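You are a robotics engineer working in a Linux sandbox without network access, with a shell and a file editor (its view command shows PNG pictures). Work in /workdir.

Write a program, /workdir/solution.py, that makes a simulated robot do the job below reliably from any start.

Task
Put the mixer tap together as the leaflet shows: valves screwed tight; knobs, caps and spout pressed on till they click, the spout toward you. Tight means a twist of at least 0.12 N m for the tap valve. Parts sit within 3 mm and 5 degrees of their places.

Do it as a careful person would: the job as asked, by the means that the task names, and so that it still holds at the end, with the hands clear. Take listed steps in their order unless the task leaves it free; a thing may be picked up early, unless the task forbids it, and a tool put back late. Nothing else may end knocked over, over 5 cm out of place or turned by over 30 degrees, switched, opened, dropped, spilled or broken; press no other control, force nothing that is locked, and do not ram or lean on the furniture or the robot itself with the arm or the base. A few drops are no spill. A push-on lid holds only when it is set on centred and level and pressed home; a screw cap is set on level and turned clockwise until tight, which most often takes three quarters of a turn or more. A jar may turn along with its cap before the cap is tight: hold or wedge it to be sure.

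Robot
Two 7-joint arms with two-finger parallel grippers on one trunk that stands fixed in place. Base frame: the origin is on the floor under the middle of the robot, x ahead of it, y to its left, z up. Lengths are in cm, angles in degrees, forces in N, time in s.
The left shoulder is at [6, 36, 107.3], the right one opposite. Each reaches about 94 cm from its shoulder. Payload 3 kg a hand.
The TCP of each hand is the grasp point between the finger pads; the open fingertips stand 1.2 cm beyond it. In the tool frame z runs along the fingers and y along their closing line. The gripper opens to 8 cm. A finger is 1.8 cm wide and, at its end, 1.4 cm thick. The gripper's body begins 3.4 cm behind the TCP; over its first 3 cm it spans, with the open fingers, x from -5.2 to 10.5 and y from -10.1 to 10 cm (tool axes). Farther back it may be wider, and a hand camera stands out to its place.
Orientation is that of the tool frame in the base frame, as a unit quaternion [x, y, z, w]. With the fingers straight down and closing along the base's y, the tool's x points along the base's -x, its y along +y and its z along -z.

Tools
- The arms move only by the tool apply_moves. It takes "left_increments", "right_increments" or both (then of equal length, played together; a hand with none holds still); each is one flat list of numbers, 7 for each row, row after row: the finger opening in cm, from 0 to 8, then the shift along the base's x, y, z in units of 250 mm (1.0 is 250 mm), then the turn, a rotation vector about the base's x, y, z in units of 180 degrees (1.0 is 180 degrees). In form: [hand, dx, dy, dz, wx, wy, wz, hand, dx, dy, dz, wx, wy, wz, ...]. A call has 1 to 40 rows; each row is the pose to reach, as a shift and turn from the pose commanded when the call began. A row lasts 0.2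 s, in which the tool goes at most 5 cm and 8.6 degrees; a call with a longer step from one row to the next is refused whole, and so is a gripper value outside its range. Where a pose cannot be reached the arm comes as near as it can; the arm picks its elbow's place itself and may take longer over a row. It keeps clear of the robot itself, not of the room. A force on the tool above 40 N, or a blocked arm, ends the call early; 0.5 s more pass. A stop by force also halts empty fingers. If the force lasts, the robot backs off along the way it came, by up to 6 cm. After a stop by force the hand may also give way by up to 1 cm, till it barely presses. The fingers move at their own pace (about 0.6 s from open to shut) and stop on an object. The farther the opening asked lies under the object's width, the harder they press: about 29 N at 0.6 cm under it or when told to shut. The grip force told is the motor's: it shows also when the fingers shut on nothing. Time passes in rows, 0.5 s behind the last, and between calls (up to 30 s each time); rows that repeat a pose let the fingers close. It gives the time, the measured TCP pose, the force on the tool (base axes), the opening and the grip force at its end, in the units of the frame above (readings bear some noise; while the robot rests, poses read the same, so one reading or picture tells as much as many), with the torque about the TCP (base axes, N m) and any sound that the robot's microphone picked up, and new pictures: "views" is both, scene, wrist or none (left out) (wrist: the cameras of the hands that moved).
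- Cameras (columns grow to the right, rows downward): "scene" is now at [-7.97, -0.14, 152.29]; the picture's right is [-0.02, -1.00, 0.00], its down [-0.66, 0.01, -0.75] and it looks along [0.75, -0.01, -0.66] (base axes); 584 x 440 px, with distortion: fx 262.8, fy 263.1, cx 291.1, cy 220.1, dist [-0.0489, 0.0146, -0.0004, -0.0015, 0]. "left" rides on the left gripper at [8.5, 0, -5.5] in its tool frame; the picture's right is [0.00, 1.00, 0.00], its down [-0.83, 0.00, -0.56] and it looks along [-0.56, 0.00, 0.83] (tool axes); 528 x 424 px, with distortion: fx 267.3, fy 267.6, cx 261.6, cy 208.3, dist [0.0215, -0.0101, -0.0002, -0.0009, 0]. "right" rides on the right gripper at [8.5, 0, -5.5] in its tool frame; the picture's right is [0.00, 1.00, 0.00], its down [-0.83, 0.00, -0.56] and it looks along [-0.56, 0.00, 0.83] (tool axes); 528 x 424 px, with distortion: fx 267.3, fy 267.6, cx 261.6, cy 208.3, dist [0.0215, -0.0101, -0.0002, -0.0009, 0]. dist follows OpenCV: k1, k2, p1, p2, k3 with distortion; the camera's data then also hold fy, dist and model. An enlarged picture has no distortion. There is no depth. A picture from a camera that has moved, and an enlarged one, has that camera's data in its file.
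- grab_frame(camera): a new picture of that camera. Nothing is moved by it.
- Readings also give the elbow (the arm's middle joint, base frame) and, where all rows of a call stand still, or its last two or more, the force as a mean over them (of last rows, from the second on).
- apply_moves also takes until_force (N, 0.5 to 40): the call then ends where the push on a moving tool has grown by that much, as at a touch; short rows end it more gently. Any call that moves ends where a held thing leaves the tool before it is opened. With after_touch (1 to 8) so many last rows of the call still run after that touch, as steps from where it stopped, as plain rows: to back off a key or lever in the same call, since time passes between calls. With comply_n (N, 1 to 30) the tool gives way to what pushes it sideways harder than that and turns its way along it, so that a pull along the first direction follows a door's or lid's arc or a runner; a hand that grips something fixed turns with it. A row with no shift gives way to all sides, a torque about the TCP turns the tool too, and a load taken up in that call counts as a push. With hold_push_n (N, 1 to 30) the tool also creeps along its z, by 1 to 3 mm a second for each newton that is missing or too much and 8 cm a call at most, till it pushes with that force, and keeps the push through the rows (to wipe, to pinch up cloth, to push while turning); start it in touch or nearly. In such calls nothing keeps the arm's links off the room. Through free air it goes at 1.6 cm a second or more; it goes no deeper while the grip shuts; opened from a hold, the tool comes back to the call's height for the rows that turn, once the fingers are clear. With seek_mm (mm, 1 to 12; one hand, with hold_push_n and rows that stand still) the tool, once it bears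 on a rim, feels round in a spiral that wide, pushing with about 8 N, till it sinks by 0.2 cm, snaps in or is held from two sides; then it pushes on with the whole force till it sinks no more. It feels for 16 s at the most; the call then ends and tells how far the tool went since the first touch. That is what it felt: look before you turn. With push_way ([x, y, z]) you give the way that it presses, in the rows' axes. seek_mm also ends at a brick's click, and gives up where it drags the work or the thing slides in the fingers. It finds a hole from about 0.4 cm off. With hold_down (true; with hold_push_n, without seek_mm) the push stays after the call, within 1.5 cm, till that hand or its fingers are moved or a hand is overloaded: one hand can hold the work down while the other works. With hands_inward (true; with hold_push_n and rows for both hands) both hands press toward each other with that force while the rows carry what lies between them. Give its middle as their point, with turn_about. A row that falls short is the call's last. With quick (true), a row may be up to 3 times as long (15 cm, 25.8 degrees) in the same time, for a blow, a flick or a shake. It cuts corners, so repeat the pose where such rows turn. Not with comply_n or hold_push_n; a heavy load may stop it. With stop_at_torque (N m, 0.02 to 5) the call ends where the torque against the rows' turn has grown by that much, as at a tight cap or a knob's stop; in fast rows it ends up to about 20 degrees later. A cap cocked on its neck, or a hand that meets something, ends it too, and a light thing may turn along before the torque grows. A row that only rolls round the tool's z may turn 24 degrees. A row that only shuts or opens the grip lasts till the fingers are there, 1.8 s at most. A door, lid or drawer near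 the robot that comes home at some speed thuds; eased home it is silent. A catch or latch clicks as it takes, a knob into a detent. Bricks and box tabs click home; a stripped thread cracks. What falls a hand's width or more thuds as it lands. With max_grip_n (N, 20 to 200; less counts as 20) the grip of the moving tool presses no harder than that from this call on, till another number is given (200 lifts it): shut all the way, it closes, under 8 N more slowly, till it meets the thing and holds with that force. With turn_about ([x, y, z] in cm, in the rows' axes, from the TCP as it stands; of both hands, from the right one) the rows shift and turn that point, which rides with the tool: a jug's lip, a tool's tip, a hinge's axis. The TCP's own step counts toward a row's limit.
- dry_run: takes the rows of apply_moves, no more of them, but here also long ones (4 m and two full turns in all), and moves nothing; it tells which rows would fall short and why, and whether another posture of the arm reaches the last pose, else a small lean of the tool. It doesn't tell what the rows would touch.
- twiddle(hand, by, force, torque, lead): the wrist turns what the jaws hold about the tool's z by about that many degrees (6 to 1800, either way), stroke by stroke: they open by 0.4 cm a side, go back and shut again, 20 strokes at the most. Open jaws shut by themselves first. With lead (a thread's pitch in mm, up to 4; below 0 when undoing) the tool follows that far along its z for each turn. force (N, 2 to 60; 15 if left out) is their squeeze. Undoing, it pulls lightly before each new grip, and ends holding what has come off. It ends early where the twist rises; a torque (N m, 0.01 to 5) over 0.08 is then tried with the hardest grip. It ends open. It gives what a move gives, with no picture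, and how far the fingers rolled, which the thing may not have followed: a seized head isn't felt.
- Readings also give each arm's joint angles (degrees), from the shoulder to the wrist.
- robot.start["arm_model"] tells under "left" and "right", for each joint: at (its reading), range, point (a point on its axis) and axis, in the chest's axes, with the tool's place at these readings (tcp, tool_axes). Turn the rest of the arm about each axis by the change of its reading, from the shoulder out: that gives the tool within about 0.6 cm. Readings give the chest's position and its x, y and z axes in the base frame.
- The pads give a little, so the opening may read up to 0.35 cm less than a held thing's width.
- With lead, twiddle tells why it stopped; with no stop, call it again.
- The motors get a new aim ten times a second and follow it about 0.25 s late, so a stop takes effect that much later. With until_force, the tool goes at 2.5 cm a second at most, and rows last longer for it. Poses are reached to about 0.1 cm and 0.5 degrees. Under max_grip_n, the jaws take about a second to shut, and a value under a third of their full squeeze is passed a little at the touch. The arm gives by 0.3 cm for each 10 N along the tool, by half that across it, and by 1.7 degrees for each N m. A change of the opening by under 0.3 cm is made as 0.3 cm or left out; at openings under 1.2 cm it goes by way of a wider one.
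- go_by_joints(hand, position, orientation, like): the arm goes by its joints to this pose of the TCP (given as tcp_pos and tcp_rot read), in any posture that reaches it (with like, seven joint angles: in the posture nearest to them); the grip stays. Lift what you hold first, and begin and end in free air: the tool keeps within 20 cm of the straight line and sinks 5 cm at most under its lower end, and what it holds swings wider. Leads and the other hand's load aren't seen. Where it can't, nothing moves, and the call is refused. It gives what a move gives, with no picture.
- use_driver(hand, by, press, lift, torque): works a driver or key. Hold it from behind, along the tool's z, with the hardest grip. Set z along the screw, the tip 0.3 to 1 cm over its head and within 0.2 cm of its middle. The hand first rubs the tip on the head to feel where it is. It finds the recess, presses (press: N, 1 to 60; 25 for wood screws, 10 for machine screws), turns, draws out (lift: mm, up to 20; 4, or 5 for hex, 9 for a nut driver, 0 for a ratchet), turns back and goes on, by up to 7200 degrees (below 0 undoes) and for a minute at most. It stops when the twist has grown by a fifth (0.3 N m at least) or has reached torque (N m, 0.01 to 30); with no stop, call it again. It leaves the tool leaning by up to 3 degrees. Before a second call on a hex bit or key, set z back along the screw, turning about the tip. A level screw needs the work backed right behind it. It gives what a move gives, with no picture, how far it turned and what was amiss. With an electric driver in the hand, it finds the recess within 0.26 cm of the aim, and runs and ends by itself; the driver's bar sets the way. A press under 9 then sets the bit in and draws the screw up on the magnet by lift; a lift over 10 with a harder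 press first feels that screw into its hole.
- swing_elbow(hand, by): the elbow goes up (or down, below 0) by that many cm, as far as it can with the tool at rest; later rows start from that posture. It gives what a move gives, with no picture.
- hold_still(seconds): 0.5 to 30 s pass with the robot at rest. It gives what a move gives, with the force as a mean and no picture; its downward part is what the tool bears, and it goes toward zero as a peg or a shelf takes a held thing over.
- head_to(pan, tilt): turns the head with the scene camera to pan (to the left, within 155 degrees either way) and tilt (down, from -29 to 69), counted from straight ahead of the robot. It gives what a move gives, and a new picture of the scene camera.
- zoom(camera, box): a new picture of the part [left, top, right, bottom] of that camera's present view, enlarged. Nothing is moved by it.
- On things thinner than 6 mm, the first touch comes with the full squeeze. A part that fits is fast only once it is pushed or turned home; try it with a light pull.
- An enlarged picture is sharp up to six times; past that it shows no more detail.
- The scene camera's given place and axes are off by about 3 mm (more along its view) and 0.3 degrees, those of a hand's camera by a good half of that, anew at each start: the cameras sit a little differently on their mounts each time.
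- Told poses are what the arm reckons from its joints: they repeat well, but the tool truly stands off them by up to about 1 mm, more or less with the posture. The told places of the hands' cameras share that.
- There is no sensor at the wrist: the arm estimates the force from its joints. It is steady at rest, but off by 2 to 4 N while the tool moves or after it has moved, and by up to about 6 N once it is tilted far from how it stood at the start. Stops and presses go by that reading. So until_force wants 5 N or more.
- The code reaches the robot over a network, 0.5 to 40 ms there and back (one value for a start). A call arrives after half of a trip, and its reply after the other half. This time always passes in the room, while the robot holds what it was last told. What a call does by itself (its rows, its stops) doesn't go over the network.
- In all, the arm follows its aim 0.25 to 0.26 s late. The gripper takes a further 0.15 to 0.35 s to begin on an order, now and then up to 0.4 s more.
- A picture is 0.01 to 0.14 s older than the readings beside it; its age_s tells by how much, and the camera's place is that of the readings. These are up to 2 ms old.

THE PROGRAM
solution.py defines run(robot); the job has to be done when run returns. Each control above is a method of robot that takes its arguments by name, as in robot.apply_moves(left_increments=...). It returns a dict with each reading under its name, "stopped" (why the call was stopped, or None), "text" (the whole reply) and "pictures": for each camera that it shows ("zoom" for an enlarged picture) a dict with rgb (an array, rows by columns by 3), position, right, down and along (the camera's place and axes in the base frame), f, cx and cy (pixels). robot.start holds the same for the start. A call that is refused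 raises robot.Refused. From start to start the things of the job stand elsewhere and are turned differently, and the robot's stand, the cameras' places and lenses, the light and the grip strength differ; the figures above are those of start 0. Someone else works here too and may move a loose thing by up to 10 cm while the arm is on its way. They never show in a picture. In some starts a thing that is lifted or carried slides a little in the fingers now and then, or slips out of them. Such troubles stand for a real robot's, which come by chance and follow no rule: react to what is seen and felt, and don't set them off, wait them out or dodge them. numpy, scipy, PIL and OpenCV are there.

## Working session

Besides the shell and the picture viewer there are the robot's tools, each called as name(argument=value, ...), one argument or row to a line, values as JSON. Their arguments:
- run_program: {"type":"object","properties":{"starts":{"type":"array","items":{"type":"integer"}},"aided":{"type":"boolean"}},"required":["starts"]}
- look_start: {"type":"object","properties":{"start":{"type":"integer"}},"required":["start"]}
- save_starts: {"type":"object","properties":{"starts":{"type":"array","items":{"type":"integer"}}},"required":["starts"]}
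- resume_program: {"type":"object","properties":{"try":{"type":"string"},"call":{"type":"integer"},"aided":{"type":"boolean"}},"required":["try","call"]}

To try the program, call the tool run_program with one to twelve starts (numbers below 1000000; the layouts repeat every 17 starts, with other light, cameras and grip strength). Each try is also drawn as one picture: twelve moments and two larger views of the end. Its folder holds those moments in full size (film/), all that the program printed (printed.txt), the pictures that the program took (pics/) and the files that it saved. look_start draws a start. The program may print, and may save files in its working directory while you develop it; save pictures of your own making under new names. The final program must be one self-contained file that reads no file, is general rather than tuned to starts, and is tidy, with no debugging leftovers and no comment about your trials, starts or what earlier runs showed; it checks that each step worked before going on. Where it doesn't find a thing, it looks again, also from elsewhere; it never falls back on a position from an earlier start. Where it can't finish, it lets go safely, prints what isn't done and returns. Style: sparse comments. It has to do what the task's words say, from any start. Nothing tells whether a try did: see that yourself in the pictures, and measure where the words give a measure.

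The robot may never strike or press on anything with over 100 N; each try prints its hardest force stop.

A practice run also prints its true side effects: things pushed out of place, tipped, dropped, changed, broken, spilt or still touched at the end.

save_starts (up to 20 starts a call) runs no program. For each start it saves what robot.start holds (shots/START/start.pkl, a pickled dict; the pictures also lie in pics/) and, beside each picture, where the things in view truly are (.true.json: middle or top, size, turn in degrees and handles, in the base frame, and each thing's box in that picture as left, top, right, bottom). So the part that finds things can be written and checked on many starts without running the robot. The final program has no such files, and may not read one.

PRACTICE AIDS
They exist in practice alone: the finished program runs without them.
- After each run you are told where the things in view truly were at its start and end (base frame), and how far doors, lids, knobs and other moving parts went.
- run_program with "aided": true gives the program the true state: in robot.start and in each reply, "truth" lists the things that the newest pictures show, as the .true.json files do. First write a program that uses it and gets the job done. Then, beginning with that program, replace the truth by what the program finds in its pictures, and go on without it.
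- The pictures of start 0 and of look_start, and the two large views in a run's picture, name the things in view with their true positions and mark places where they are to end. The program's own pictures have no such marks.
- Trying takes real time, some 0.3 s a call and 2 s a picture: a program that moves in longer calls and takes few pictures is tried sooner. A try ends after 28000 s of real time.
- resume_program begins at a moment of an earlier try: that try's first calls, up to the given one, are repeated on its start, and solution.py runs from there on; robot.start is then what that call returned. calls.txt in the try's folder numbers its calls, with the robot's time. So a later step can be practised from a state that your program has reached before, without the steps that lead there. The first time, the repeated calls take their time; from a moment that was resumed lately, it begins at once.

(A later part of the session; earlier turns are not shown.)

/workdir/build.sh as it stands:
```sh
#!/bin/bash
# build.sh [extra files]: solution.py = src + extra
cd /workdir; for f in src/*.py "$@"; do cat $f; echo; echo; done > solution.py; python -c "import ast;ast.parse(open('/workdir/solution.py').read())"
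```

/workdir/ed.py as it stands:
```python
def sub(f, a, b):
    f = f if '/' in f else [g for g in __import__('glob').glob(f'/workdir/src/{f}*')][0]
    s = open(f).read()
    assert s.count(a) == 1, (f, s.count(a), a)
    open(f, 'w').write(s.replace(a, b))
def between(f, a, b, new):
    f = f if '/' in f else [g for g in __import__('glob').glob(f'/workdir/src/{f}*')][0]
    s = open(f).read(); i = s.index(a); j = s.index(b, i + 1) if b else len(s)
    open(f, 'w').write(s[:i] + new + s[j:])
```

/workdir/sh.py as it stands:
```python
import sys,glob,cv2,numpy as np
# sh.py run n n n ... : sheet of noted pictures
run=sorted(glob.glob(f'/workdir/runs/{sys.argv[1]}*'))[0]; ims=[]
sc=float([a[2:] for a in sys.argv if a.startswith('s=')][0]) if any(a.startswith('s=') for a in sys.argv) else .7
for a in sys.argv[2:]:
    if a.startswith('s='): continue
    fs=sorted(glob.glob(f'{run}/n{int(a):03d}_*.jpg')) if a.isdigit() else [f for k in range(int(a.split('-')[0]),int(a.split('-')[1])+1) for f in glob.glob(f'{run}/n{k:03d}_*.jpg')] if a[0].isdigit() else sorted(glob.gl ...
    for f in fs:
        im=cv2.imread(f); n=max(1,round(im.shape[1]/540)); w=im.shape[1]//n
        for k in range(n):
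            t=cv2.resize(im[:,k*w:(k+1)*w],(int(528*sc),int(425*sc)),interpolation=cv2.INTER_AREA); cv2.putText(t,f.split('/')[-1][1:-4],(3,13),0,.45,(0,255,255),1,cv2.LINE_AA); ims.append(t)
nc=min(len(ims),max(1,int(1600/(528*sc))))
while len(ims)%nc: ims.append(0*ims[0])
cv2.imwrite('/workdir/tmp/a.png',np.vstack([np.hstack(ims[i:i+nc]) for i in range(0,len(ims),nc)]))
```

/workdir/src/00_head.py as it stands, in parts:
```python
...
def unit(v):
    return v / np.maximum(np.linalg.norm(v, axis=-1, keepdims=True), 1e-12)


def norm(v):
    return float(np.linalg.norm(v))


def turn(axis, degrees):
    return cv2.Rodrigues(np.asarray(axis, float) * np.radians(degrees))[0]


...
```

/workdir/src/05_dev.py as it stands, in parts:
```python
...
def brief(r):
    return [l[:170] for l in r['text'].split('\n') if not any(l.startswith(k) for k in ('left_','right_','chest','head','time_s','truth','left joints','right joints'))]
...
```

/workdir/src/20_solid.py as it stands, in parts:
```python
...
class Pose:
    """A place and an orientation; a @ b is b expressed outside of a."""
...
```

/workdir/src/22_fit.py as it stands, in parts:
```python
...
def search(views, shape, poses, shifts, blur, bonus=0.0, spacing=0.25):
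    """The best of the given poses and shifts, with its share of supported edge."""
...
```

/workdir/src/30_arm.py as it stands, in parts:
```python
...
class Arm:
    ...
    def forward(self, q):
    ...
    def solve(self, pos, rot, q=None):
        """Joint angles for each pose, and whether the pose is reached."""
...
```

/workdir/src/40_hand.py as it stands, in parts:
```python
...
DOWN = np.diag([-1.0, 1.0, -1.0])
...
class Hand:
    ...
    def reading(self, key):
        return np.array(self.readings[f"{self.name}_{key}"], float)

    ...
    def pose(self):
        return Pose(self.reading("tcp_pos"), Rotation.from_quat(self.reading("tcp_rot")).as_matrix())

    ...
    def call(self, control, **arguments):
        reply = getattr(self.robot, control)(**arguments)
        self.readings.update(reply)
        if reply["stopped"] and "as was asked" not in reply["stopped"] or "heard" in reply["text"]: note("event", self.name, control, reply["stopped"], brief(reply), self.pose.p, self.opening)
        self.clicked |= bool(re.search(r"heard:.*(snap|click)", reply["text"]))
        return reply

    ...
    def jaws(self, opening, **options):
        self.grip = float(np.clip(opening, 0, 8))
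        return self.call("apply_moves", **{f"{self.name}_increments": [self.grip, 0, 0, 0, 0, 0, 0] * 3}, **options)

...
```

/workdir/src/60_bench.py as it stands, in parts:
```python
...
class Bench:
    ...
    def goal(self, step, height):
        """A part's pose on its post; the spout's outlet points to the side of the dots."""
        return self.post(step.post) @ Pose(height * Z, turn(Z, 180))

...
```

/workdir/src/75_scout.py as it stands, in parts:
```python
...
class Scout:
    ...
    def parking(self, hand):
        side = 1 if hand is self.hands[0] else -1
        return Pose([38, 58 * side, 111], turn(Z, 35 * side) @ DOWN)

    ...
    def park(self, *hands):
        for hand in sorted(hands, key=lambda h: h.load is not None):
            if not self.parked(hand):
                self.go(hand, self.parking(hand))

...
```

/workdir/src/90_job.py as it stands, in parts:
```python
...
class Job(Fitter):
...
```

```bash
cd /workdir && python an.py 028_start22 028_start23 | cut -c1-300; grep -h elbow runs/028_start2[13]/notes.txt | cut -c1-150 | head -30; grep -h "plan" runs/028_start21/notes.txt | sed -E 's/mb=.*//' | cut -c1-100 | head -20
```

```text
028_start22 727245037537, True) q=[-15, 5] mb=562 t=403 real=555 cpu=184
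  20 hunt [79.021 5.986 74.056] ['tap knob']
  23 later tap valve inf inf
  26 aside tap valve 34.895
  32 later tap knob inf inf
  35 aside tap knob 20.796
  67 event left apply_moves stopped in row 8 (left hand): the held thing left the tool; the commanded pose is now the measured one ['heard: thud', 'stopped in row 8 (left hand): the held thing left the tool; the commanded pose is no
  68 travel ['heard: thud', 'stopped in row 8 (left hand): the held thing left the tool; the commanded pose is now the measured one'] [-5.567 -9.895 2.055] [32.5 43.2 -6.8 82. 6.1 55. -12.8]
  69 TROUBLE the left hand didn't get there
  70 hunt [71.024 1.98 74.056] ['washer jumper']
  78 TROUBLE the jaws didn't close on the washer jumper
  82 sight washer jumper 0.004 [63.854 -23.485 74.043] [-0.372 -1.067 -0.] [-0. 0. 1.] TRUE d[-5.25 -6.31 -0.09] tilt 0
  83 TROUBLE the washer jumper is no longer where it was
  84 hunt [65.043 -22.024 74.056] ['washer jumper']
  101 plan washer jumper 420.827 ('right', 104.81727245037537, True) q=[-15, 5] mb=562 t=403 real=555 cpu=184
  107 TROUBLE there is no way on with the washer jumper
  109 TROUBLE there is no way on with the washer jumper
  111 TROUBLE there is no way on with the washer jumper
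  113 TROUBLE there is no way on with the washer jumper
  115 TROUBLE there is no way on with the washer jumper
  117 TROUBLE there is no way on with the washer jumper
028_start23 right', 0.0, False) q=[7, -81] mb=562 t=842 real=909 cpu=162
  78 in ["stopped in row 6 (left hand): the force on the tool changed by as much as was asked; the commanded pose now lies on the row's line, as far along as the tool got"] [0.002 -0.03 0.651] 0.33 [1.7 1.2 2.9] TRUE d[-0.33 0.02 -0
  79 in [] [0.012 -0.03 0.641] 0.33 [-0.5 2.2 7.6] TRUE d[-0.34 0.02 -0.35] tilt 1
  80 held valve seal 0.55 [0.249 -0.009 1.243] -0.005 [-0.222 -0.011 1.242] [-0.017 -0.003 -1.] 0.033 [0.894 0.002 1.729] [-0.039 -0.002 -0.999] TRUE d[-0.66 -0.32 -3.37] tilt 8 x [-0.708 -0.706 -0.016]
  82 in ["stopped in row 7 (left hand): the force on the tool changed by as much as was asked; the commanded pose now lies on the row's line, as far along as the tool got"] [-0.064 -0.063 0.661] 0.33 [-0.5 0.7 0.9] TRUE d[-0.26 0.19
  83 in [] [0.006 -0.053 0.661] 0.33 [-3.3 0.2 5.7] TRUE d[-0.33 0.18 -0.37] tilt 1
  84 held valve seal 0.55 [0.249 -0.009 1.243] 0.001 [-0.22 -0.003 1.243] [-0.018 -0.002 -1.] 0.038 [0.903 0.014 1.746] [-0.052 -0.001 -0.999] TRUE d[-0.67 -0.28 -3.39] tilt 8 x [-0.708 -0.706 -0.016]
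  86 in [] [0.043 0.024 0.651] 0.33 [-0.9 0.5 5.6] TRUE d[-0.36 -0.11 -0.36] tilt 1
  87 held valve seal 0.58 [0.249 -0.009 1.243] 0.03 [-0.24 -0.015 1.243] [-0.015 -0.003 -1.] 0.043 [0.232 -0.03 1.764] [0.374 -0.005 -0.927] TRUE d[-0.58 -0.45 -3.49] tilt 7 x [-0.708 -0.706 -0.016]
  89 in ["stopped in row 5 (left hand): the force on the tool changed by as much as was asked; the commanded pose now lies on the row's line, as far along as the tool got"] [0.085 0.082 1.571] 0.33 [1.5 0. 0.8] TRUE d[-0.2 0.02 -1.3
  90 in ["stopped in row 5 (left hand): the force on the tool changed by as much as was asked; the commanded pose now lies on the row's line, as far along as the tool got"] [0.025 0.042 0.981] 0.33 [0.7 0. 1.4] TRUE d[-0.05 0.06 -0.
  91 TROUBLE the valve seal doesn't go on
  93 held valve seal 0.52 [0.249 0. 1.243] -0.025 [-0.028 0.003 1.243] [-0.016 0. -1.] 0.082 [1.441 -0.009 1.599] [-0.43 -0.004 -0.903] TRUE d[-0.28 -0.15 -3.7] tilt 6 x [-0.707 -0.707 -0.014]
  95 in ["stopped in row 5 (left hand): the force on the tool changed by as much as was asked; the commanded pose now lies on the row's line, as far along as the tool got"] [0.008 -0.071 0.991] 0.33 [-0.1 1.9 -0.7] TRUE d[-0.1 0.11 
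  96 in ["stopped in row 3 (left hand): the force on the tool changed by as much as was asked; the commanded pose now lies on the row's line, as far along as the tool got"] [0.068 0.079 0.851] 0.33 [1.2 1. 0.6] TRUE d[-0.16 -0.04 -0
  97 held valve seal 0.52 [0.249 0. 1.243] -0.029 [-0.022 0. 1.244] [-0.019 -0. -1.] 0.07 [1.291 -0.024 1.734] [-0.429 -0.002 -0.903] TRUE d[-0.23 -0.17 -3.71] tilt 6 x [-0.707 -0.707 -0.014]
  99 in ["stopped in row 7 (left hand): the force on the tool changed by as much as was asked; the commanded pose now lies on the row's line, as far along as the tool got"] [0.08 0.04 0.851] 0.33 [1.8 -0.1 0.9] TRUE d[-0.17 -0.03 -0
  100 in ["stopped in row 3 (left hand): the force on the tool changed by as much as was asked; the commanded pose now lies on the row's line, as far along as the tool got"] [0.09 0.06 0.811] 0.33 [1.8 0.6 0.9] TRUE d[-0.18 -0.04 -0
  101 held valve seal 0.52 [0.249 0. 1.243] -0.021 [-0.024 0.004 1.243] [-0.016 -0. -1.] 0.084 [1.476 -0.01 1.563] [-0.43 -0.002 -0.903] TRUE d[-0.28 -0.13 -3.74] tilt 6 x [-0.707 -0.707 -0.016]
  103 in [] [0.056 0.115 0.381] 0.33 [2.6 2.6 0.7] TRUE d[-0.15 -0.17 -0.39] tilt 0
  119 replan 0.25 0.375
  160 slid [-0.008 -0.183 -0.121]
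  171 event right twiddle the arm has no room for the strokes ['fingers rolled: 2.0', 'strokes: 5', 'stopped: the arm has no room for the strokes'] [76. -2.57 83.5] 2.26
  172 twiddle ['fingers rolled: 2.0', 'strokes: 5', 'stopped: the arm has no room for the strokes'] [0.05 0.03 2.087] 2.26
  175 TROUBLE the tap valve doesn't sit right
  178 travel ['right hand out of reach, approached as far as the arm can: row 2 (row 2: joint 7 at its end (1 is at the shoulder); short by 4.0 cm and 0.0 degrees)'] [0.01 0.027 -7.943] [59.2 88. -81.6 57.2 84.3 83.8 120.]
  179 TROUBLE the right hand didn't get there
  182 travel ['right hand out of reach, approached as far as the arm can: row 2 (row 2: joint 7 at its end (1 is at the shoulder); short by 4.0 cm and 0.0 degrees)'] [0.01 0.027 -7.943] [59.2 88. -81.6 57.2 84.3 83.8 120.]
  183 TROUBLE the right hand didn't get there
  186 travel ['right hand out of reach, approached as far as the arm can: row 2 (row 2: joint 7 at its end (1 is at the shoulder); short by 4.0 cm and 0.0 degrees)'] [0.01 0.027 -7.943] [59.2 88. -81.6 57.2 84.3 83.8 120.]
  187 TROUBLE the right hand didn't get there
  190 travel ['right hand out of reach, approached as far as the arm can: row 2 (row 2: joint 7 at its end (1 is at the shoulder); short by 4.0 cm and 0.0 degrees)'] [0.01 0.027 -7.943] [59.2 88. -81.6 57.2 84.3 83.8 120.]
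  191 TROUBLE the right hand didn't get there
  194 travel ['right hand out of reach, approached as far as the arm can: row 2 (row 2: joint 7 at its end (1 is at the shoulder); short by 4.0 cm and 0.0 degrees)'] [0.01 0.027 -7.943] [59.2 88. -81.6 57.2 84.3 83.8 120.1]
  195 TROUBLE the right hand didn't get there
  197 travel ['right hand out of reach, approached as far as the arm can: row 2 (row 2: joint 7 at its end (1 is at the shoulder); short by 3.5 cm and 0.0 degrees)'] [37.99 55.41 -27.52] [59.2 88. -81.6 57.2 84.3 83.8 120.1]
3 elbow [ -9.3  41.3  38.1  87.7 -22.   50.9 -27.5] [  6.9  35.9  17.   88.4  -3.7  48.6 -37.4]
30 elbow [ 30.2  65.7  25.3  64.9 -29.7  40.8   4.9] [ 32.8  64.6  21.   65.4 -24.2  39.7   2.6]
35 elbow [ -8.3  60.5  25.2  71.6 -27.6  53.6 -83. ] [ -6.2  59.5  22.   72.  -24.1  52.8 -84.5]
43 elbow [  9.1  52.7  24.8  63.7 -21.3  67.9 -71.9] [ 15.1  50.9  14.7  64.1 -12.5  66.6 -75.5]
55 elbow [ -2.  -34.2 -28.1 141.9 -16.2  69.8  14.8] [ -7.5 -32.8 -23.5 142.1 -13.2  69.   12.2]
131 elbow [ 19.6  61.8  22.5  47.6 -20.   68.3  -8.3] [ 27.5  60.    5.4  47.9  -3.7  67.1 -13.5]
151 elbow [ -26.6   42.    45.3   99.7   16.3   63.  -115.5] [ -13.4   35.9   29.    98.9   28.7   66.6 -123. ]
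153 elbow [ 146.7  -80.4 -108.8  110.2 -111.8   27.1 -147. ] [ 161.9  -56.6 -130.   106.1 -104.7    4.1 -132. ]
163 elbow [ 156.8  -69.6 -106.7   73.2  -65.6   80.3  -65.6] [ 163.8  -56.3 -126.4   74.7  -45.3   70.1  -71.4]
169 elbow [ 161.1  -75.6 -130.4   59.1  -73.8   66.9  -82.1] [ 163.5  -73.  -136.5   59.5  -67.7   64.1  -82.9]
174 elbow [ 153.3  -81.6 -108.6   61.8  -91.9   79.9  -81.8] [ 161.6  -68.1 -134.1   62.5  -66.4   67.   -83.8]
178 elbow [ 160.4  -67.9 -111.5   59.2  -53.5   84.5  -84.7] [ 162.9  -62.9 -120.8   59.8  -44.3   80.9  -87.1]
182 elbow [ 163.6  -66.4 -116.3   77.5  -83.4   82.1  -63.8] [ 163.6  -66.3 -116.3   77.5  -83.4   82.   -63.9]
187 elbow [ 164.1  -82.2 -118.8   44.6  -63.4   76.3   76.9] [ 164.   -82.2 -118.8   44.6  -63.4   76.3   76.9]
193 elbow [162.3 -94.5 -96.2  41.8 -88.2  82.4  77.8] [ 162.8  -92.1 -102.    41.6  -82.1   80.5   77.5]
197 elbow [ 123.3  -86.7 -109.7  119.5   17.2   29.5 -120.1] [ 161.4  -43.5 -151.2  113.5   81.1   67.  -152. ]
199 elbow [   8.9   31.    22.8  112.9   18.5   28.3 -167.6] [   8.9   31.    22.8  112.9   18.5   28.3 -167.6]
209 elbow [ 101.5   38.4 -142.5  141.3   23.1   72.4  -19.9] [ 114.3   33.8 -152.8  141.9   15.4   69.7  -13.1]
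214 elbow [ 161.9  -78.8 -119.8   58.2  -57.    72.   -89.3] [ 162.6  -77.3 -122.5   58.5  -54.2   70.8  -89.9]
221 elbow [ 159.3  -63.8 -119.6   74.4  -49.1   69.7  -65.9] [ 163.7  -57.9 -129.3   75.3  -38.9   65.5  -69.6]
225 elbow [154.1 -81.3 -89.9  70.9 -76.4  90.1 -60. ] [ 162.7  -55.2 -126.2   73.6  -37.8   70.5  -70.4]
229 elbow [153.8 -83.3 -87.3  71.2 -79.1  91.7 -59.8] [ 163.4  -54.  -128.    74.   -35.9   69.6  -71.3]
233 elbow [154.1 -83.2 -87.4  71.  -79.1  91.9 -60. ] [ 162.1  -55.7 -124.9   73.5  -39.1   71.1  -70.3]
237 elbow [153.9 -83.2 -87.5  71.5 -79.   91.6 -59.6] [ 162.   -55.6 -124.8   73.9  -39.1   70.8  -70. ]
241 elbow [154.2 -82.9 -87.7  71.1 -79.   91.8 -59.9] [ 162.   -55.8 -124.6   73.6  -39.2   71.1  -70.3]
244 elbow [154.6 -84.2 -86.1  70.3 -80.3  93.1 -60.2] [ 161.7  -56.6 -123.5   73.1  -40.3   72.   -70. ]
3 elbow [ -9.6  41.6  38.7  86.4 -22.5  52.2 -27.5] [  4.   36.6  20.6  87.1  -6.8  49.9 -35.9]
33 elbow [ -1.4 -34.6 -28.6 142.1 -17.   69.7  15.4] [ -8.  -32.8 -23.1 142.3 -13.4  68.7  12.2]
48 elbow [ 18.9  49.2  20.1  89.5 -21.6  45.2  17.8] [ 24.5  47.8  13.3  89.8 -14.3  44.   13.8]
65 elbow [ -2.8 -33.7 -27.4 141.7 -15.7  70.   14.5] [-12.3 -31.5 -19.4 142.  -10.7  68.8  10. ]
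29 plan flow insert 0.95 ('left', 0.0, False) q=[25, -28] 
42 plan spout collar 11.699 ('left', 0.0, False) q=[24, -28] 
54 plan washer jumper 3.877 ('right', 19.999999999999993, False) q=[10, -28] 
65 plan washer jumper 4.984 ('right', 19.999999999999993, False) q=[-13, 0] 
75 plan valve seal 11.376 ('right', 0.0, False) q=[-13, 16] 
81 plan valve seal 0.315 ('left', 0.0, False) q=[-13, 18] 
91 plan valve seal 3.287 ('right', 0.0, False) q=[14, 1] 
96 plan valve seal 1.893 ('right', 0.0, False) q=[-5, 17] 
104 plan valve seal 3.359 ('right', 0.0, False) q=[-5, 10] 
117 plan spout ring 10.74 ('right', 5.9999999999999645, False) q=[-5, 18] 
119 replan 0.25 0.375
120 plan spout ring 14.592 ('right', 5.9999999999999645, False) q=[-5, 18] 
130 plan tap valve 14.039 ('right', 90.0, False) q=[-5, 22] 
142 plan tap valve 14.25 ('right', 90.0, False) q=[-5, 6] 
162 plan tap valve 14.55 ('left', 90.0, False) q=[-106, 6] 
181 plan tap valve 23.141 ('left', 108.0, False) q=[-116, 6] 
185 replan 0.375 0.5
186 plan tap valve 26.788 ('left', 108.0, False) q=[-118, 6] 
208 plan valve shroud 2.698 ('left', 5.9999999999999645, False) q=[-142, 12] 
220 plan valve shroud 9.523 ('left', 26.999999999999996, False) q=[-119, -10] 
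```

```bash
cd /workdir && sq() { sed -E 's/ +/ /g; s/\[ /[/g; s/"stopped in row[^]]*asked[^]]*\]/STOP]/' | cut -c1-${1:-220}; }; sed -n '122,135p' runs/028_start19/notes.txt | sq; echo; sed -n '70,78p;158,177p' runs/028_start23/notes.txt | sq; python - <<'EOF'
import pickle
st=pickle.load(open('shots/0/start.pkl','rb')); print(st['arm_model']['left']['range'])
EOF
```

```text
122 offer 0.62 [-0.032 0.008 0.005] [-0. 0. -0.]
123 took 0.72 [1.7 1.9 1.8] [-1.7 -2.8 -2.3]
124 elbow [-3.5 72.6 45.3 64.4 41.5 76. -118. ] [12.2 64.4 16. 62.4 68.2 87.7 -124.6]
125 onward fit 0.007
126 held tap valve 0.72 [-0.087 0. 4.285] 0.588 [-0.066 0.007 4.293] [0.01 0. -1. ] 0.632 [-0.091 0.006 4.361] [-0.003 -0. -1. ] TRUE d[-0.01 -0.01 -0.12] tilt 0 x [-0.498 0.867 0.002]
127 mark 0.297 [-0.018 -0.048 -0.002]
128 in [STOP] [0.016 0.065 0.155] -0.1 [0. 0. -0.5] TRUE d[-0.03 0. -0.16] tilt 0
129 event left twiddle the twist at the wrist rose to the torque asked for ['fingers rolled: 420.0', 'strokes: 5', 'stopped: the twist at the wrist rose to the torque asked for'] [76.01 17.54 83.86] 3.87
130 twiddle ['fingers rolled: 420.0', 'strokes: 5', 'stopped: the twist at the wrist rose to the torque asked for'] [-0.001 0.009 2.409] 3.87
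131 after tap valve 0.626 [0.039 0.056 -0.074] [-0.003 -0.006 1. ] TRUE d[-0.04 0.03 -0.03] tilt 0
132 seated True False True
133 event left twiddle it has come off its thread and is still held ['fingers rolled: -571.0', 'strokes: 5', 'stopped: it has come off its thread and is still held'] [76. 17.61 84.71] 2.17
134 undo ['fingers rolled: -571.0', 'strokes: 5', 'stopped: it has come off its thread and is still held'] [-0.011 0.079 3.259] 2.17
135 after tap valve 0.546 [-0.009 0.064 0.095] [-0.001 0.006 1. ] TRUE d[-0. -0.01 -0.1 ] tilt 0

70 held valve seal 1.28 [0.012 0. 1.277] 0.57 [-0.086 -0.003 1.28 ] [0.002 -0.006 -1. ] 0.601 [-0.212 -0.007 1.373] [0.015 -0.011 -1. ] TRUE d[-0.21 -0. -0.03] tilt 1 x [-1. -0.004 0. ]
71 plan valve seal 0.339 ('left', 0.0, False) q=[-16, 0] mb=562 t=284 real=420 cpu=114
72 sight valve seal 0.578 [60.808 -19.059 73.995] [-0.175 -0.007 -0.017] [0. -0. 1.] TRUE d[-0.01 0.06 0. ] tilt 0
73 down [-0.018 -0.011 -0.005] 3.0 [-0.1 1.4 3.1]
74 grip 1.28 3.02 27.6
75 onward fit 0.345
76 held valve seal 1.28 [-0.043 0. 1.235] 0.446 [0.249 -0.009 1.243] [-0.014 -0.002 -1. ] 0.578 [-0.228 -0.006 1.606] [0.034 -0.003 -0.999] TRUE d[0.17 0.15 -0.17] tilt 1 x [-0.705 -0.709 -0.001]
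77 mark 0.568 [0.012 0.072 0.004]
78 in [STOP] [0.002 -0.03 0.651] 0.33 [1.7 1.2 2.9] TRUE d[-0.33 0.02 -0.36] tilt 1
158 meet [61.014 16.948 86.013] [0. -0.996 -0.087] [-0. 0.087 -0.996]
159 held tap valve 2.44 [2.276 0. -0.874] 0.294 [2.527 -0.003 -0.847] [-0.854 0.003 0.52 ] 0.566 [2.381 -0.008 -0.681] [-0.896 0.004 0.443] TRUE d[-0.03 0.07 0.12] tilt 31 x [0.001 0.085 -0.996]
160 slid [-0.008 -0.183 -0.121]
161 offer 0.44 [-0.033 0.037 -0.048] [-0.004 0.001 0.001]
162 took 0.72 [3.3 2.6 -0.8] [1.1 0.9 -2.8]
163 elbow [-56.7 55.8 50.3 115.3 47.7 61.9 -140.3] [-21.2 40. 11.3 112.8 73.2 84.9 -151.3]
164 onward fit 0.023
165 elbow [24. 44.7 20.5 92.2 21.8 27.5 -161.4] [24. 44.7 20.5 92.2 21.8 27.5 -161.4]
166 held tap valve 0.72 [-0.022 0. 4.302] 0.668 [0.014 -0.007 4.307] [0.005 0.001 -1. ] 0.675 [0.006 -0.009 4.318] [0.004 0.001 -1. ] TRUE d[0.06 -0.08 -0.03] tilt 0 x [1. 0.004 0. ]
167 mark 0.405 [-0.047 0.066 -0. ]
168 in [] [0.046 0.013 0.201] -0.1 [-2.9 0.1 5.8] TRUE d[-0. -0.01 -0.16] tilt 0
169 twiddle ['fingers rolled: 900.0', 'strokes: 6'] [0.17 -0.01 1.887] 4.52
170 twiddle ['fingers rolled: 346.0', 'strokes: 9'] [0.06 0.07 2.097] 4.52
171 event right twiddle the arm has no room for the strokes ['fingers rolled: 2.0', 'strokes: 5', 'stopped: the arm has no room for the strokes'] [76. -2.57 83.5 ] 2.26
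172 twiddle ['fingers rolled: 2.0', 'strokes: 5', 'stopped: the arm has no room for the strokes'] [0.05 0.03 2.087] 2.26
173 after tap valve 0.561 [0.05 0.016 -0.29 ] [-0.005 -0.008 1. ] TRUE d[0.01 0. -0.07] tilt 0
174 seated True True False
175 TROUBLE the tap valve doesn't sit right
176 plan tap valve 1.784 ('right', 0.0, False) q=[7, -81] mb=562 t=827 real=893 cpu=159
177 elbow [59.2 87.9 -81.5 57.2 84.2 83.7 119.9] [59.2 87.9 -81.5 57.2 84.2 83.7 119.9]
[[-164.0, 164.0], [-99.0, 99.0], [-164.0, 164.0], [6.0, 174.0], [-164.0, 164.0], [-33.0, 179.0], [-209.0, 119.0]]
```

```bash
cd /workdir && sq() { sed -E 's/ +/ /g; s/\[ /[/g; s/"stopped in row[^]]*asked[^]]*\]/STOP]/' | cut -c1-${1:-220}; }; sed -n '62,106p' runs/028_start22/notes.txt | grep -v wedged | sq 200; python sh.py 028_start22 70-85 s=.72
```

```text
62 plan washer jumper 0.415 ('left', 0.0, False) q=[-6, -28] mb=562 t=264 real=380 cpu=112
63 sight washer jumper 0.704 [61.964 -7.842 74.031] [0.006 -0. -0.016] [-0. 0. 1.] TRUE d[-0.06 -0.06 -0.08] tilt 0
64 down [0.056 -0.028 -0.011] 2.0 [-1.7 1.9 0.8]
65 grip 0.53 0.6 29.6
66 onward fit 0.209
67 event left apply_moves stopped in row 8 (left hand): the held thing left the tool; the commanded pose is now the measured one ['heard: thud', 'stopped in row 8 (left hand): the held thing left the 
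68 travel ['heard: thud', 'stopped in row 8 (left hand): the held thing left the tool; the commanded pose is now the measured one'] [-5.567 -9.895 2.055] [32.5 43.2 -6.8 82. 6.1 55. -12.8]
69 TROUBLE the left hand didn't get there
70 hunt [71.024 1.98 74.056] ['washer jumper']
71 found washer jumper 0.342 [66.824 -3.47 75.043] [-0.067 -0.967 -0.247]
74 plan washer jumper 3.632 ('left', 11.999999999999988, False) q=[-2, -28] mb=562 t=290 real=431 cpu=133
75 sight washer jumper 0.657 [64.226 -22.418 74.043] [-0.361 -0.262 -0.012] [-0. 0. 1.] TRUE d[-0.03 0.02 -0.09] tilt 0
76 down [0.058 0.055 -0.043] 1.0 [-2. 2.4 3. ]
77 grip 0.0 0.6 23.0
78 TROUBLE the jaws didn't close on the washer jumper
81 plan washer jumper 2.402 ('left', 11.999999999999988, False) q=[0, -28] mb=562 t=322 real=474 cpu=151
82 sight washer jumper 0.004 [63.854 -23.485 74.043] [-0.372 -1.067 -0. ] [-0. 0. 1.] TRUE d[-5.25 -6.31 -0.09] tilt 0
83 TROUBLE the washer jumper is no longer where it was
84 hunt [65.043 -22.024 74.056] ['washer jumper']
85 found washer jumper 0.628 [58.601 -29.827 74.054] [0. 0. 1.]
88 plan washer jumper 3.703 ('right', 19.999999999999993, False) q=[9, -28] mb=562 t=349 real=505 cpu=169
89 elbow [-1.9 -34.4 -28.3 142.1 -16.6 69.5 15.1] [-8.5 -32.7 -22.7 142.3 -12.9 68.5 11.9]
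90 sight washer jumper 0.732 [58.616 -29.811 74.043] [0.015 0.017 -0.011] [-0. -0. 1.] TRUE d[-0.02 0.01 -0.09] tilt 0
91 down [-0.032 0.021 -0.034] 3.0 [0.3 0.3 0.2]
92 grip 0.51 0.6 29.9
93 onward fit 0.23
94 held washer jumper 0.51 [1.142 0. 2.742] 0.551 [1.093 -0.016 2.741] [-0.338 0.003 -0.941] 0.573 [1.096 -0.018 2.723] [-0.325 0.005 -0.946] TRUE d[-0.08 0. -0.07] tilt 0 x [-0.818 -0.464 -0.34 ]
95 mark 0.623 [0.054 -0.015 -0.001]
96 in [] [-0.004 0.005 -1.035] -1.0 [1. -0.2 1.3] TRUE d[-0.07 0.02 -0.07] tilt 0
97 after washer jumper 0.522 [0.046 0.048 -1.266] [-0.01 -0.008 1. ] TRUE d[-0.1 -0.01 -0.04] tilt 0
98 seated True True True
101 plan washer jumper 420.827 ('right', 104.81727245037537, True) q=[-15, 5] mb=562 t=403 real=555 cpu=184
102 sight washer jumper 0.378 [66.89 -3.506 75.041] [0.066 -0.037 -0.002] [-0.072 -0.966 -0.247] TRUE d[0.01 0.01 -0.08] tilt 105
103 neighbour valve shroud 0.631 [-0.342 -0.168 0.001] TRUE d[-0.01 -0.01 -0.05] tilt 0
104 down [-0.035 0.019 -0.097] 1.0 [0.4 1. 0.7]
105 grip 2.86 3.208 30.0
106 onward set down 408.515
```

View /workdir/tmp/a.png

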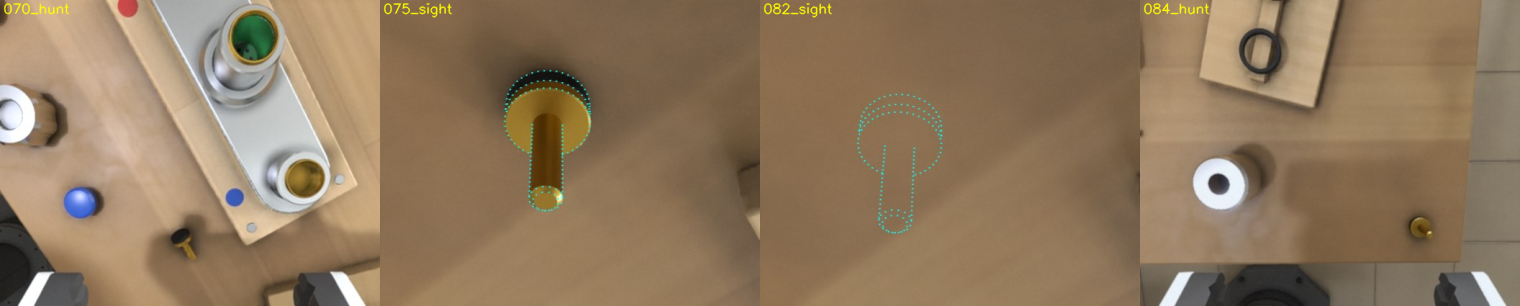

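```bash
cd /workdir && python - <<'EOF'
import glob,cv2,numpy as np,re
ims=[]
for r in sorted(glob.glob('runs/028_*')):
    for l in open(r+'/notes.txt'):
        if 'held valve seal 1.' in l:
            n=int(l.split()[0]); im=cv2.imread(glob.glob(f'{r}/n{n:03d}_*')[0])[60:360,150:380].copy()
            V=[np.array(v.split(),float) for v in re.findall(r'\[(.*?)\]',l)]
            d=V[5]@V[6]; print(r[-2:],n,'prior',V[0][[0,2]],'near',V[1][[0,2]],'true x',round(V[1][0]+d,2),'dz',V[5][2],re.search(r'tilt \d+',l)[0],'tool tilt',round(np.degrees(np.arcsin(V[6][2]))))
            cv2.putText(im,f'{r[-2:]}:{n}',(3,14),0,.5,(0,255,255),1); ims.append(im)
while len(ims)%7: ims.append(0*ims[0])
cv2.imwrite('tmp/a.png',np.vstack([np.hstack(ims[i:i+7]) for i in range(0,len(ims),7)]))
EOF
```

```text
17 78 prior [0.062 1.27 ] near [0.096 1.278] true x -0.07 dz -0.09 tilt 0 tool tilt 0
17 84 prior [-0.011  1.302] near [-0.049  1.304] true x 0.06 dz -0.08 tilt 2 tool tilt 0
17 95 prior [-0.038  1.197] near [0.011 1.202] true x -0.17 dz -0.13 tilt 0 tool tilt 0
19 84 prior [0.357 1.318] near [0.014 1.319] true x 0.34 dz 0.02 tilt 5 tool tilt -12
19 95 prior [-0.021  1.231] near [-0.017  1.235] true x 0.07 dz -0.09 tilt 1 tool tilt 0
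20 74 prior [-0.017  1.225] near [-0.116  1.219] true x 0.05 dz 0.08 tilt 6 tool tilt 0
20 84 prior [0.014 1.238] near [-0.122  1.228] true x 0.05 dz 0.08 tilt 4 tool tilt 0
21 80 prior [0.039 1.283] near [-0.489  1.287] true x -0.34 dz 0.06 tilt 0 tool tilt 0
21 86 prior [-0.013  1.274] near [-0.197  1.272] true x 0.09 dz 0.03 tilt 1 tool tilt 0
21 109 prior [0.065 1.24 ] near [-0.17   1.241] true x 0.11 dz 0.15 tilt 5 tool tilt 0
23 70 prior [0.012 1.277] near [-0.086  1.28 ] true x 0.12 dz -0.03 tilt 1 tool tilt 0
23 76 prior [-0.043  1.235] near [0.249 1.243] true x 0.02 dz -0.17 tilt 1 tool tilt 0
23 112 prior [-0.01   1.214] near [-0.036  1.217] true x 0.02 dz -0.01 tilt 0 tool tilt 0
```

View /workdir/tmp/a.png

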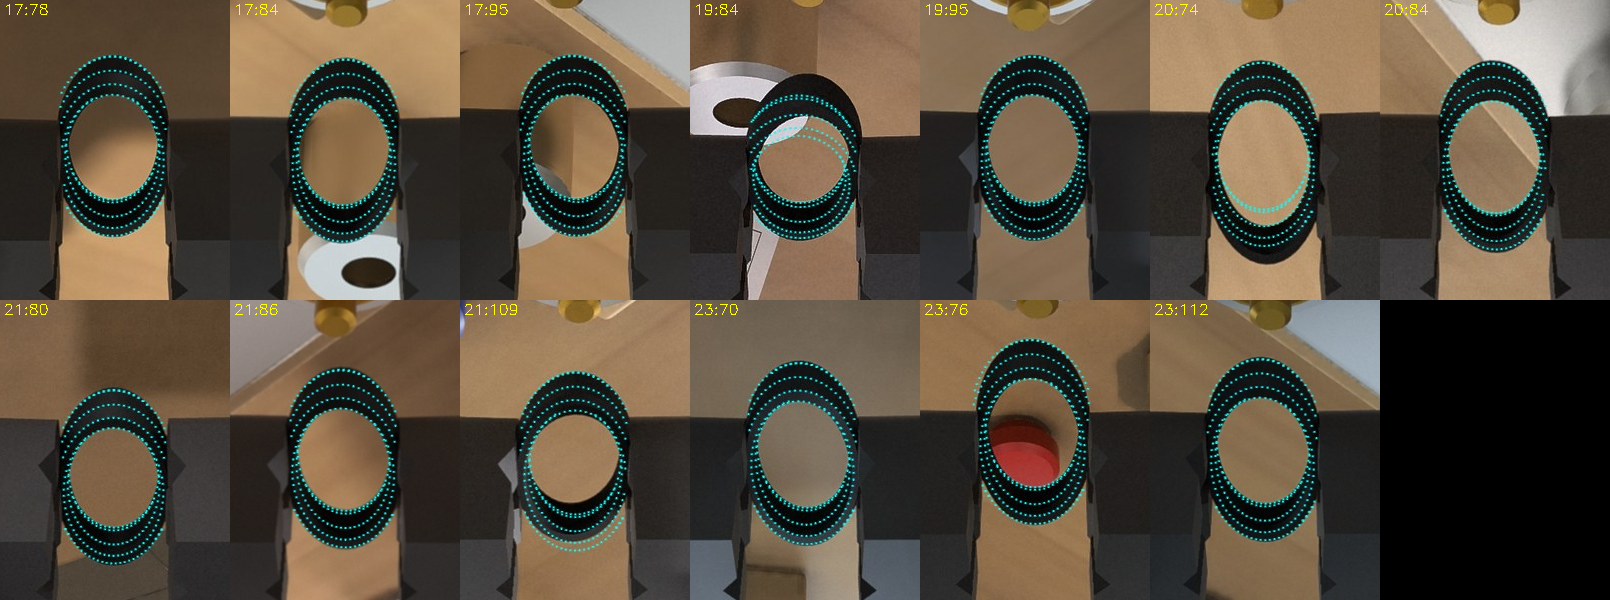

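```bash
cd /workdir
cat > x6.py <<'EOF'
def run(robot):
    job = Job(robot); h = job.hands[0]
    def byj(goal):
        q0, t0 = h.reading("joint angles"), h.readings["time_s"]
        q, ok = h.arm.solve(goal.p[None], goal.r[None])
        path = h.arm.forward(np.linspace(q0, q[0], 21))[0]
        d = unit(goal.p - h.pose.p); dev = np.linalg.norm(np.cross(path - h.pose.p, d), axis=1).max(); sink = min(goal.p[2], h.pose.p[2]) - path[:, 2].min()
        try:
            r = h.call("go_by_joints", hand=h.name, position=goal.p.tolist(), orientation=Rotation.from_matrix(goal.r).as_quat().tolist(), like=q[0].tolist())
            print("dev %.1f sink %.1f" % (dev, sink), "dq", np.abs(q[0] - q0).max().round(), "dt", round(h.readings["time_s"] - t0, 1), q[0].round(), h.reading("joint angles"), (h.pose.p - goal.p).round(2), brief(r))
        except robot.Refused as e:
            print("dev %.1f sink %.1f" % (dev, sink), "REFUSED", str(e)[:300])
    job.park(job.hands[1])
    P = job.parking(h)
    byj(P)
    byj(Pose([70, 5, 110], turn(Z, 60) @ DOWN)); byj(P)
    byj(Pose([60, -25, 110], turn(Z, -120) @ DOWN)); byj(P)
    byj(Pose([60, 10, 108], turn(Z, -90) @ turn(Y, 60) @ DOWN)); byj(P)
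    byj(Pose([60, 10, 108], turn(Z, -90) @ turn(Y, -85) @ DOWN))
    byj(Pose([60, 10, 108], turn(Z, 90) @ turn(Y, 85) @ DOWN))
    byj(Pose([60, -25, 110], DOWN)); byj(Pose([20, 95, 110], DOWN))
    for yaw in (0, -100, 100):
        byj(Pose([70, 15, 108], turn(Z, yaw) @ DOWN))
        h.jaws(3.5)
        for by in (400, 400, -400):
            r = h.call("twiddle", hand=h.name, by=by, force=15, torque=0.2)
            print(by, h.reading("joint angles"), brief(r))
EOF
./build.sh x6.py
```

```text
(no output)
```

run_program(
  starts=[0],
  aided=true,
)

```text
start 0: the program ran to its end; ended at 70 s after 27 calls; force stops 0; side effects: none; picture: runs/029_start0/film.png
truly, at the start (base frame, cm): valve seal middle [70.4, -23.0, 76.4], turned 173.0 degrees; valve seal middle [75.4, -23.7, 76.4], turned 173.0 degrees; spout ring middle [80.3, -24.3, 76.4], turned 173.0 degrees; spout collar middle [64.7, 3.5, 74.6], turned 126.0 degrees; flow insert middle [58.4, -8.1, 74.8], turned 17.0 degrees; washer jumper middle [63.8, 12.3, 75.4], turned 37.0 degrees; valve shroud middle [85.7, 23.3, 76.1], turned 55.0 degrees; washer jumper middle [81.6, -10.1, 75.4], turned 25.0 degrees; valve shroud middle [86.2, 4.7, 76.1], turned 147.0 degrees; tap valve middle [64.1, -5.1, 75.1], turned 39.0 degrees; tap knob middle [72.8, 27.3, 75.5], turned 81.0 degrees; red index cap middle [90.0, 29.7, 74.8], turned 1.0 degrees; tap valve middle [69.9, -4.3, 75.1], turned -83.0 degrees; tap knob middle [64.4, 23.3, 75.5], turned -144.0 degrees; blue index cap middle [69.7, -11.2, 74.8], turned -70.0 degrees; swan-neck spout middle [89.6, -25.5, 83.1], turned 83.0 degrees
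truly, at the end (base frame, cm): spout collar middle [64.7, 3.5, 74.6], turned 126.0 degrees; flow insert middle [58.4, -8.1, 74.8], turned 17.0 degrees; washer jumper middle [63.8, 12.3, 75.4], turned 37.0 degrees; valve shroud middle [85.7, 23.3, 76.1], turned 55.0 degrees; washer jumper middle [81.6, -10.1, 75.4], turned 25.0 degrees; valve shroud middle [86.2, 4.7, 76.1], turned 147.0 degrees; tap valve middle [64.1, -5.1, 75.1], turned 39.0 degrees; tap knob middle [72.8, 27.3, 75.5], turned 81.0 degrees; red index cap middle [90.0, 29.7, 74.8], turned 1.0 degrees; tap valve middle [69.9, -4.3, 75.1], turned -83.0 degrees; tap knob middle [64.4, 23.3, 75.5], turned -144.0 degrees; blue index cap middle [69.7, -11.2, 74.8], turned -70.0 degrees; swan-neck spout middle [89.6, -25.5, 83.1], turned 83.0 degrees; leaflet middle [106.9, 8.7, 87.3], turned -83.0 degrees
 there; nothing moved
dev 0.0 sink 0.0 dq 1.0 dt 0.7 [-35. -30.  -0. 142.   0.  67.   0.] [-33.9 -29.7  -0.5 142.2  -0.2  67.6   0.9] [ 0.08 -0.03  0.02] []
dev 9.1 sink -0.0 dq 77.0 dt 2.9 [ 43.  32.  -3.  79. -43. 110. -49.] [ 42.3  32.4  -2.   79.  -43.6 109.8 -49.3] [ 0.02 -0.01 -0.02] []
dev 9.1 sink 0.0 dq 77.0 dt 2.9 [-35. -30.  -0. 142.   0.  67.   0.] [-34.  -29.8  -0.4 142.4  -0.3  67.4   0.9] [ 0.    0.05 -0.01] []
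dev 4.0 sink 0.4 dq 135.0 dt 3.9 [   5.   12.    2.  122.   91.   81. -134.] [   3.1   12.2    4.2  121.6   90.6   80.9 -133.3] [ 0.1  -0.05  0.01] []
dev 0.0 sink 0.0 dq 180.0 dt 4.9 [  5.  12.   2. 122.  91.  81.  46.] [  2.   12.    5.4 121.8  90.5  80.4  46.2] [ 0.05 -0.02  0.01] []
dev 2.7 sink 1.3 REFUSED it found no way there; nothing moved
dev 19.7 sink 2.9 dq 123.0 dt 3.6 [-77.   9.  -0. 103.   0.  68. -77.] [-72.3   8.9  -4.7 102.9   1.   68.  -77.5] [ 0.    0.02 -0.02] []
dev 20.9 sink 0.0 dq 96.0 dt 3.3 [18. 22. -0. 87.  0. 71. 18.] [17.7 22.1  0.6 87.  -0.3 70.7 18.3] [ 0.04 -0.04  0.  ] []
400 [17.6 22.1  0.6 87.1 -0.2 70.6 18.3] ['fingers rolled: 0.0', 'strokes: 0', 'stopped: the jaws are shut, and hold nothing']
400 [17.7 22.1  0.6 87.1 -0.2 70.6 18.3] ['fingers rolled: 0.0', 'strokes: 0', 'stopped: the jaws are shut, and hold nothing']
-400 [17.6 22.1  0.6 87.1 -0.2 70.6 18.3] ['fingers rolled: 0.0', 'strokes: 0', 'stopped: the jaws are shut, and hold nothing']
dev 0.1 sink 0.0 dq 100.0 dt 3.1 [ 18.  22.  -0.  87.   0.  71. -82.] [ 17.6  22.2   0.6  86.8  -0.3  71.  -81.6] [0.02 0.   0.03] []
400 [ 17.6  22.2   0.6  86.8  -0.3  71.  -81.6] ['fingers rolled: 0.0', 'strokes: 0', 'stopped: the jaws are shut, and hold nothing']
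400 [ 17.6  22.2   0.6  86.8  -0.3  71.  -81.6] ['fingers rolled: 0.0', 'strokes: 0', 'stopped: the jaws are shut, and hold nothing']
-400 [ 17.6  22.2   0.6  86.8  -0.3  71.  -81.6] ['fingers rolled: 0.0', 'strokes: 0', 'stopped: the jaws are shut, and hold nothing']
dev 0.1 sink 0.2 dq 196.0 dt 5.4 [ 32.  23. -17.  87.   7.  71. 114.] [ 33.6  23.4 -19.   86.5   7.9  71.5 113.5] [ 0.08  0.01 -0.02] []
400 [ 33.6  23.4 -19.   86.5   8.   71.5 113.5] ['fingers rolled: 0.0', 'strokes: 0', 'stopped: the jaws are shut, and hold nothing']
400 [ 33.6  23.4 -19.   86.5   7.9  71.5 113.5] ['fingers rolled: 0.0', 'strokes: 0', 'stopped: the jaws are shut, and hold nothing']
-400 [ 33.6  23.4 -19.   86.5   7.9  71.5 113.5] ['fingers rolled: 0.0', 'strokes: 0', 'stopped: the jaws are shut, and hold nothing']
```

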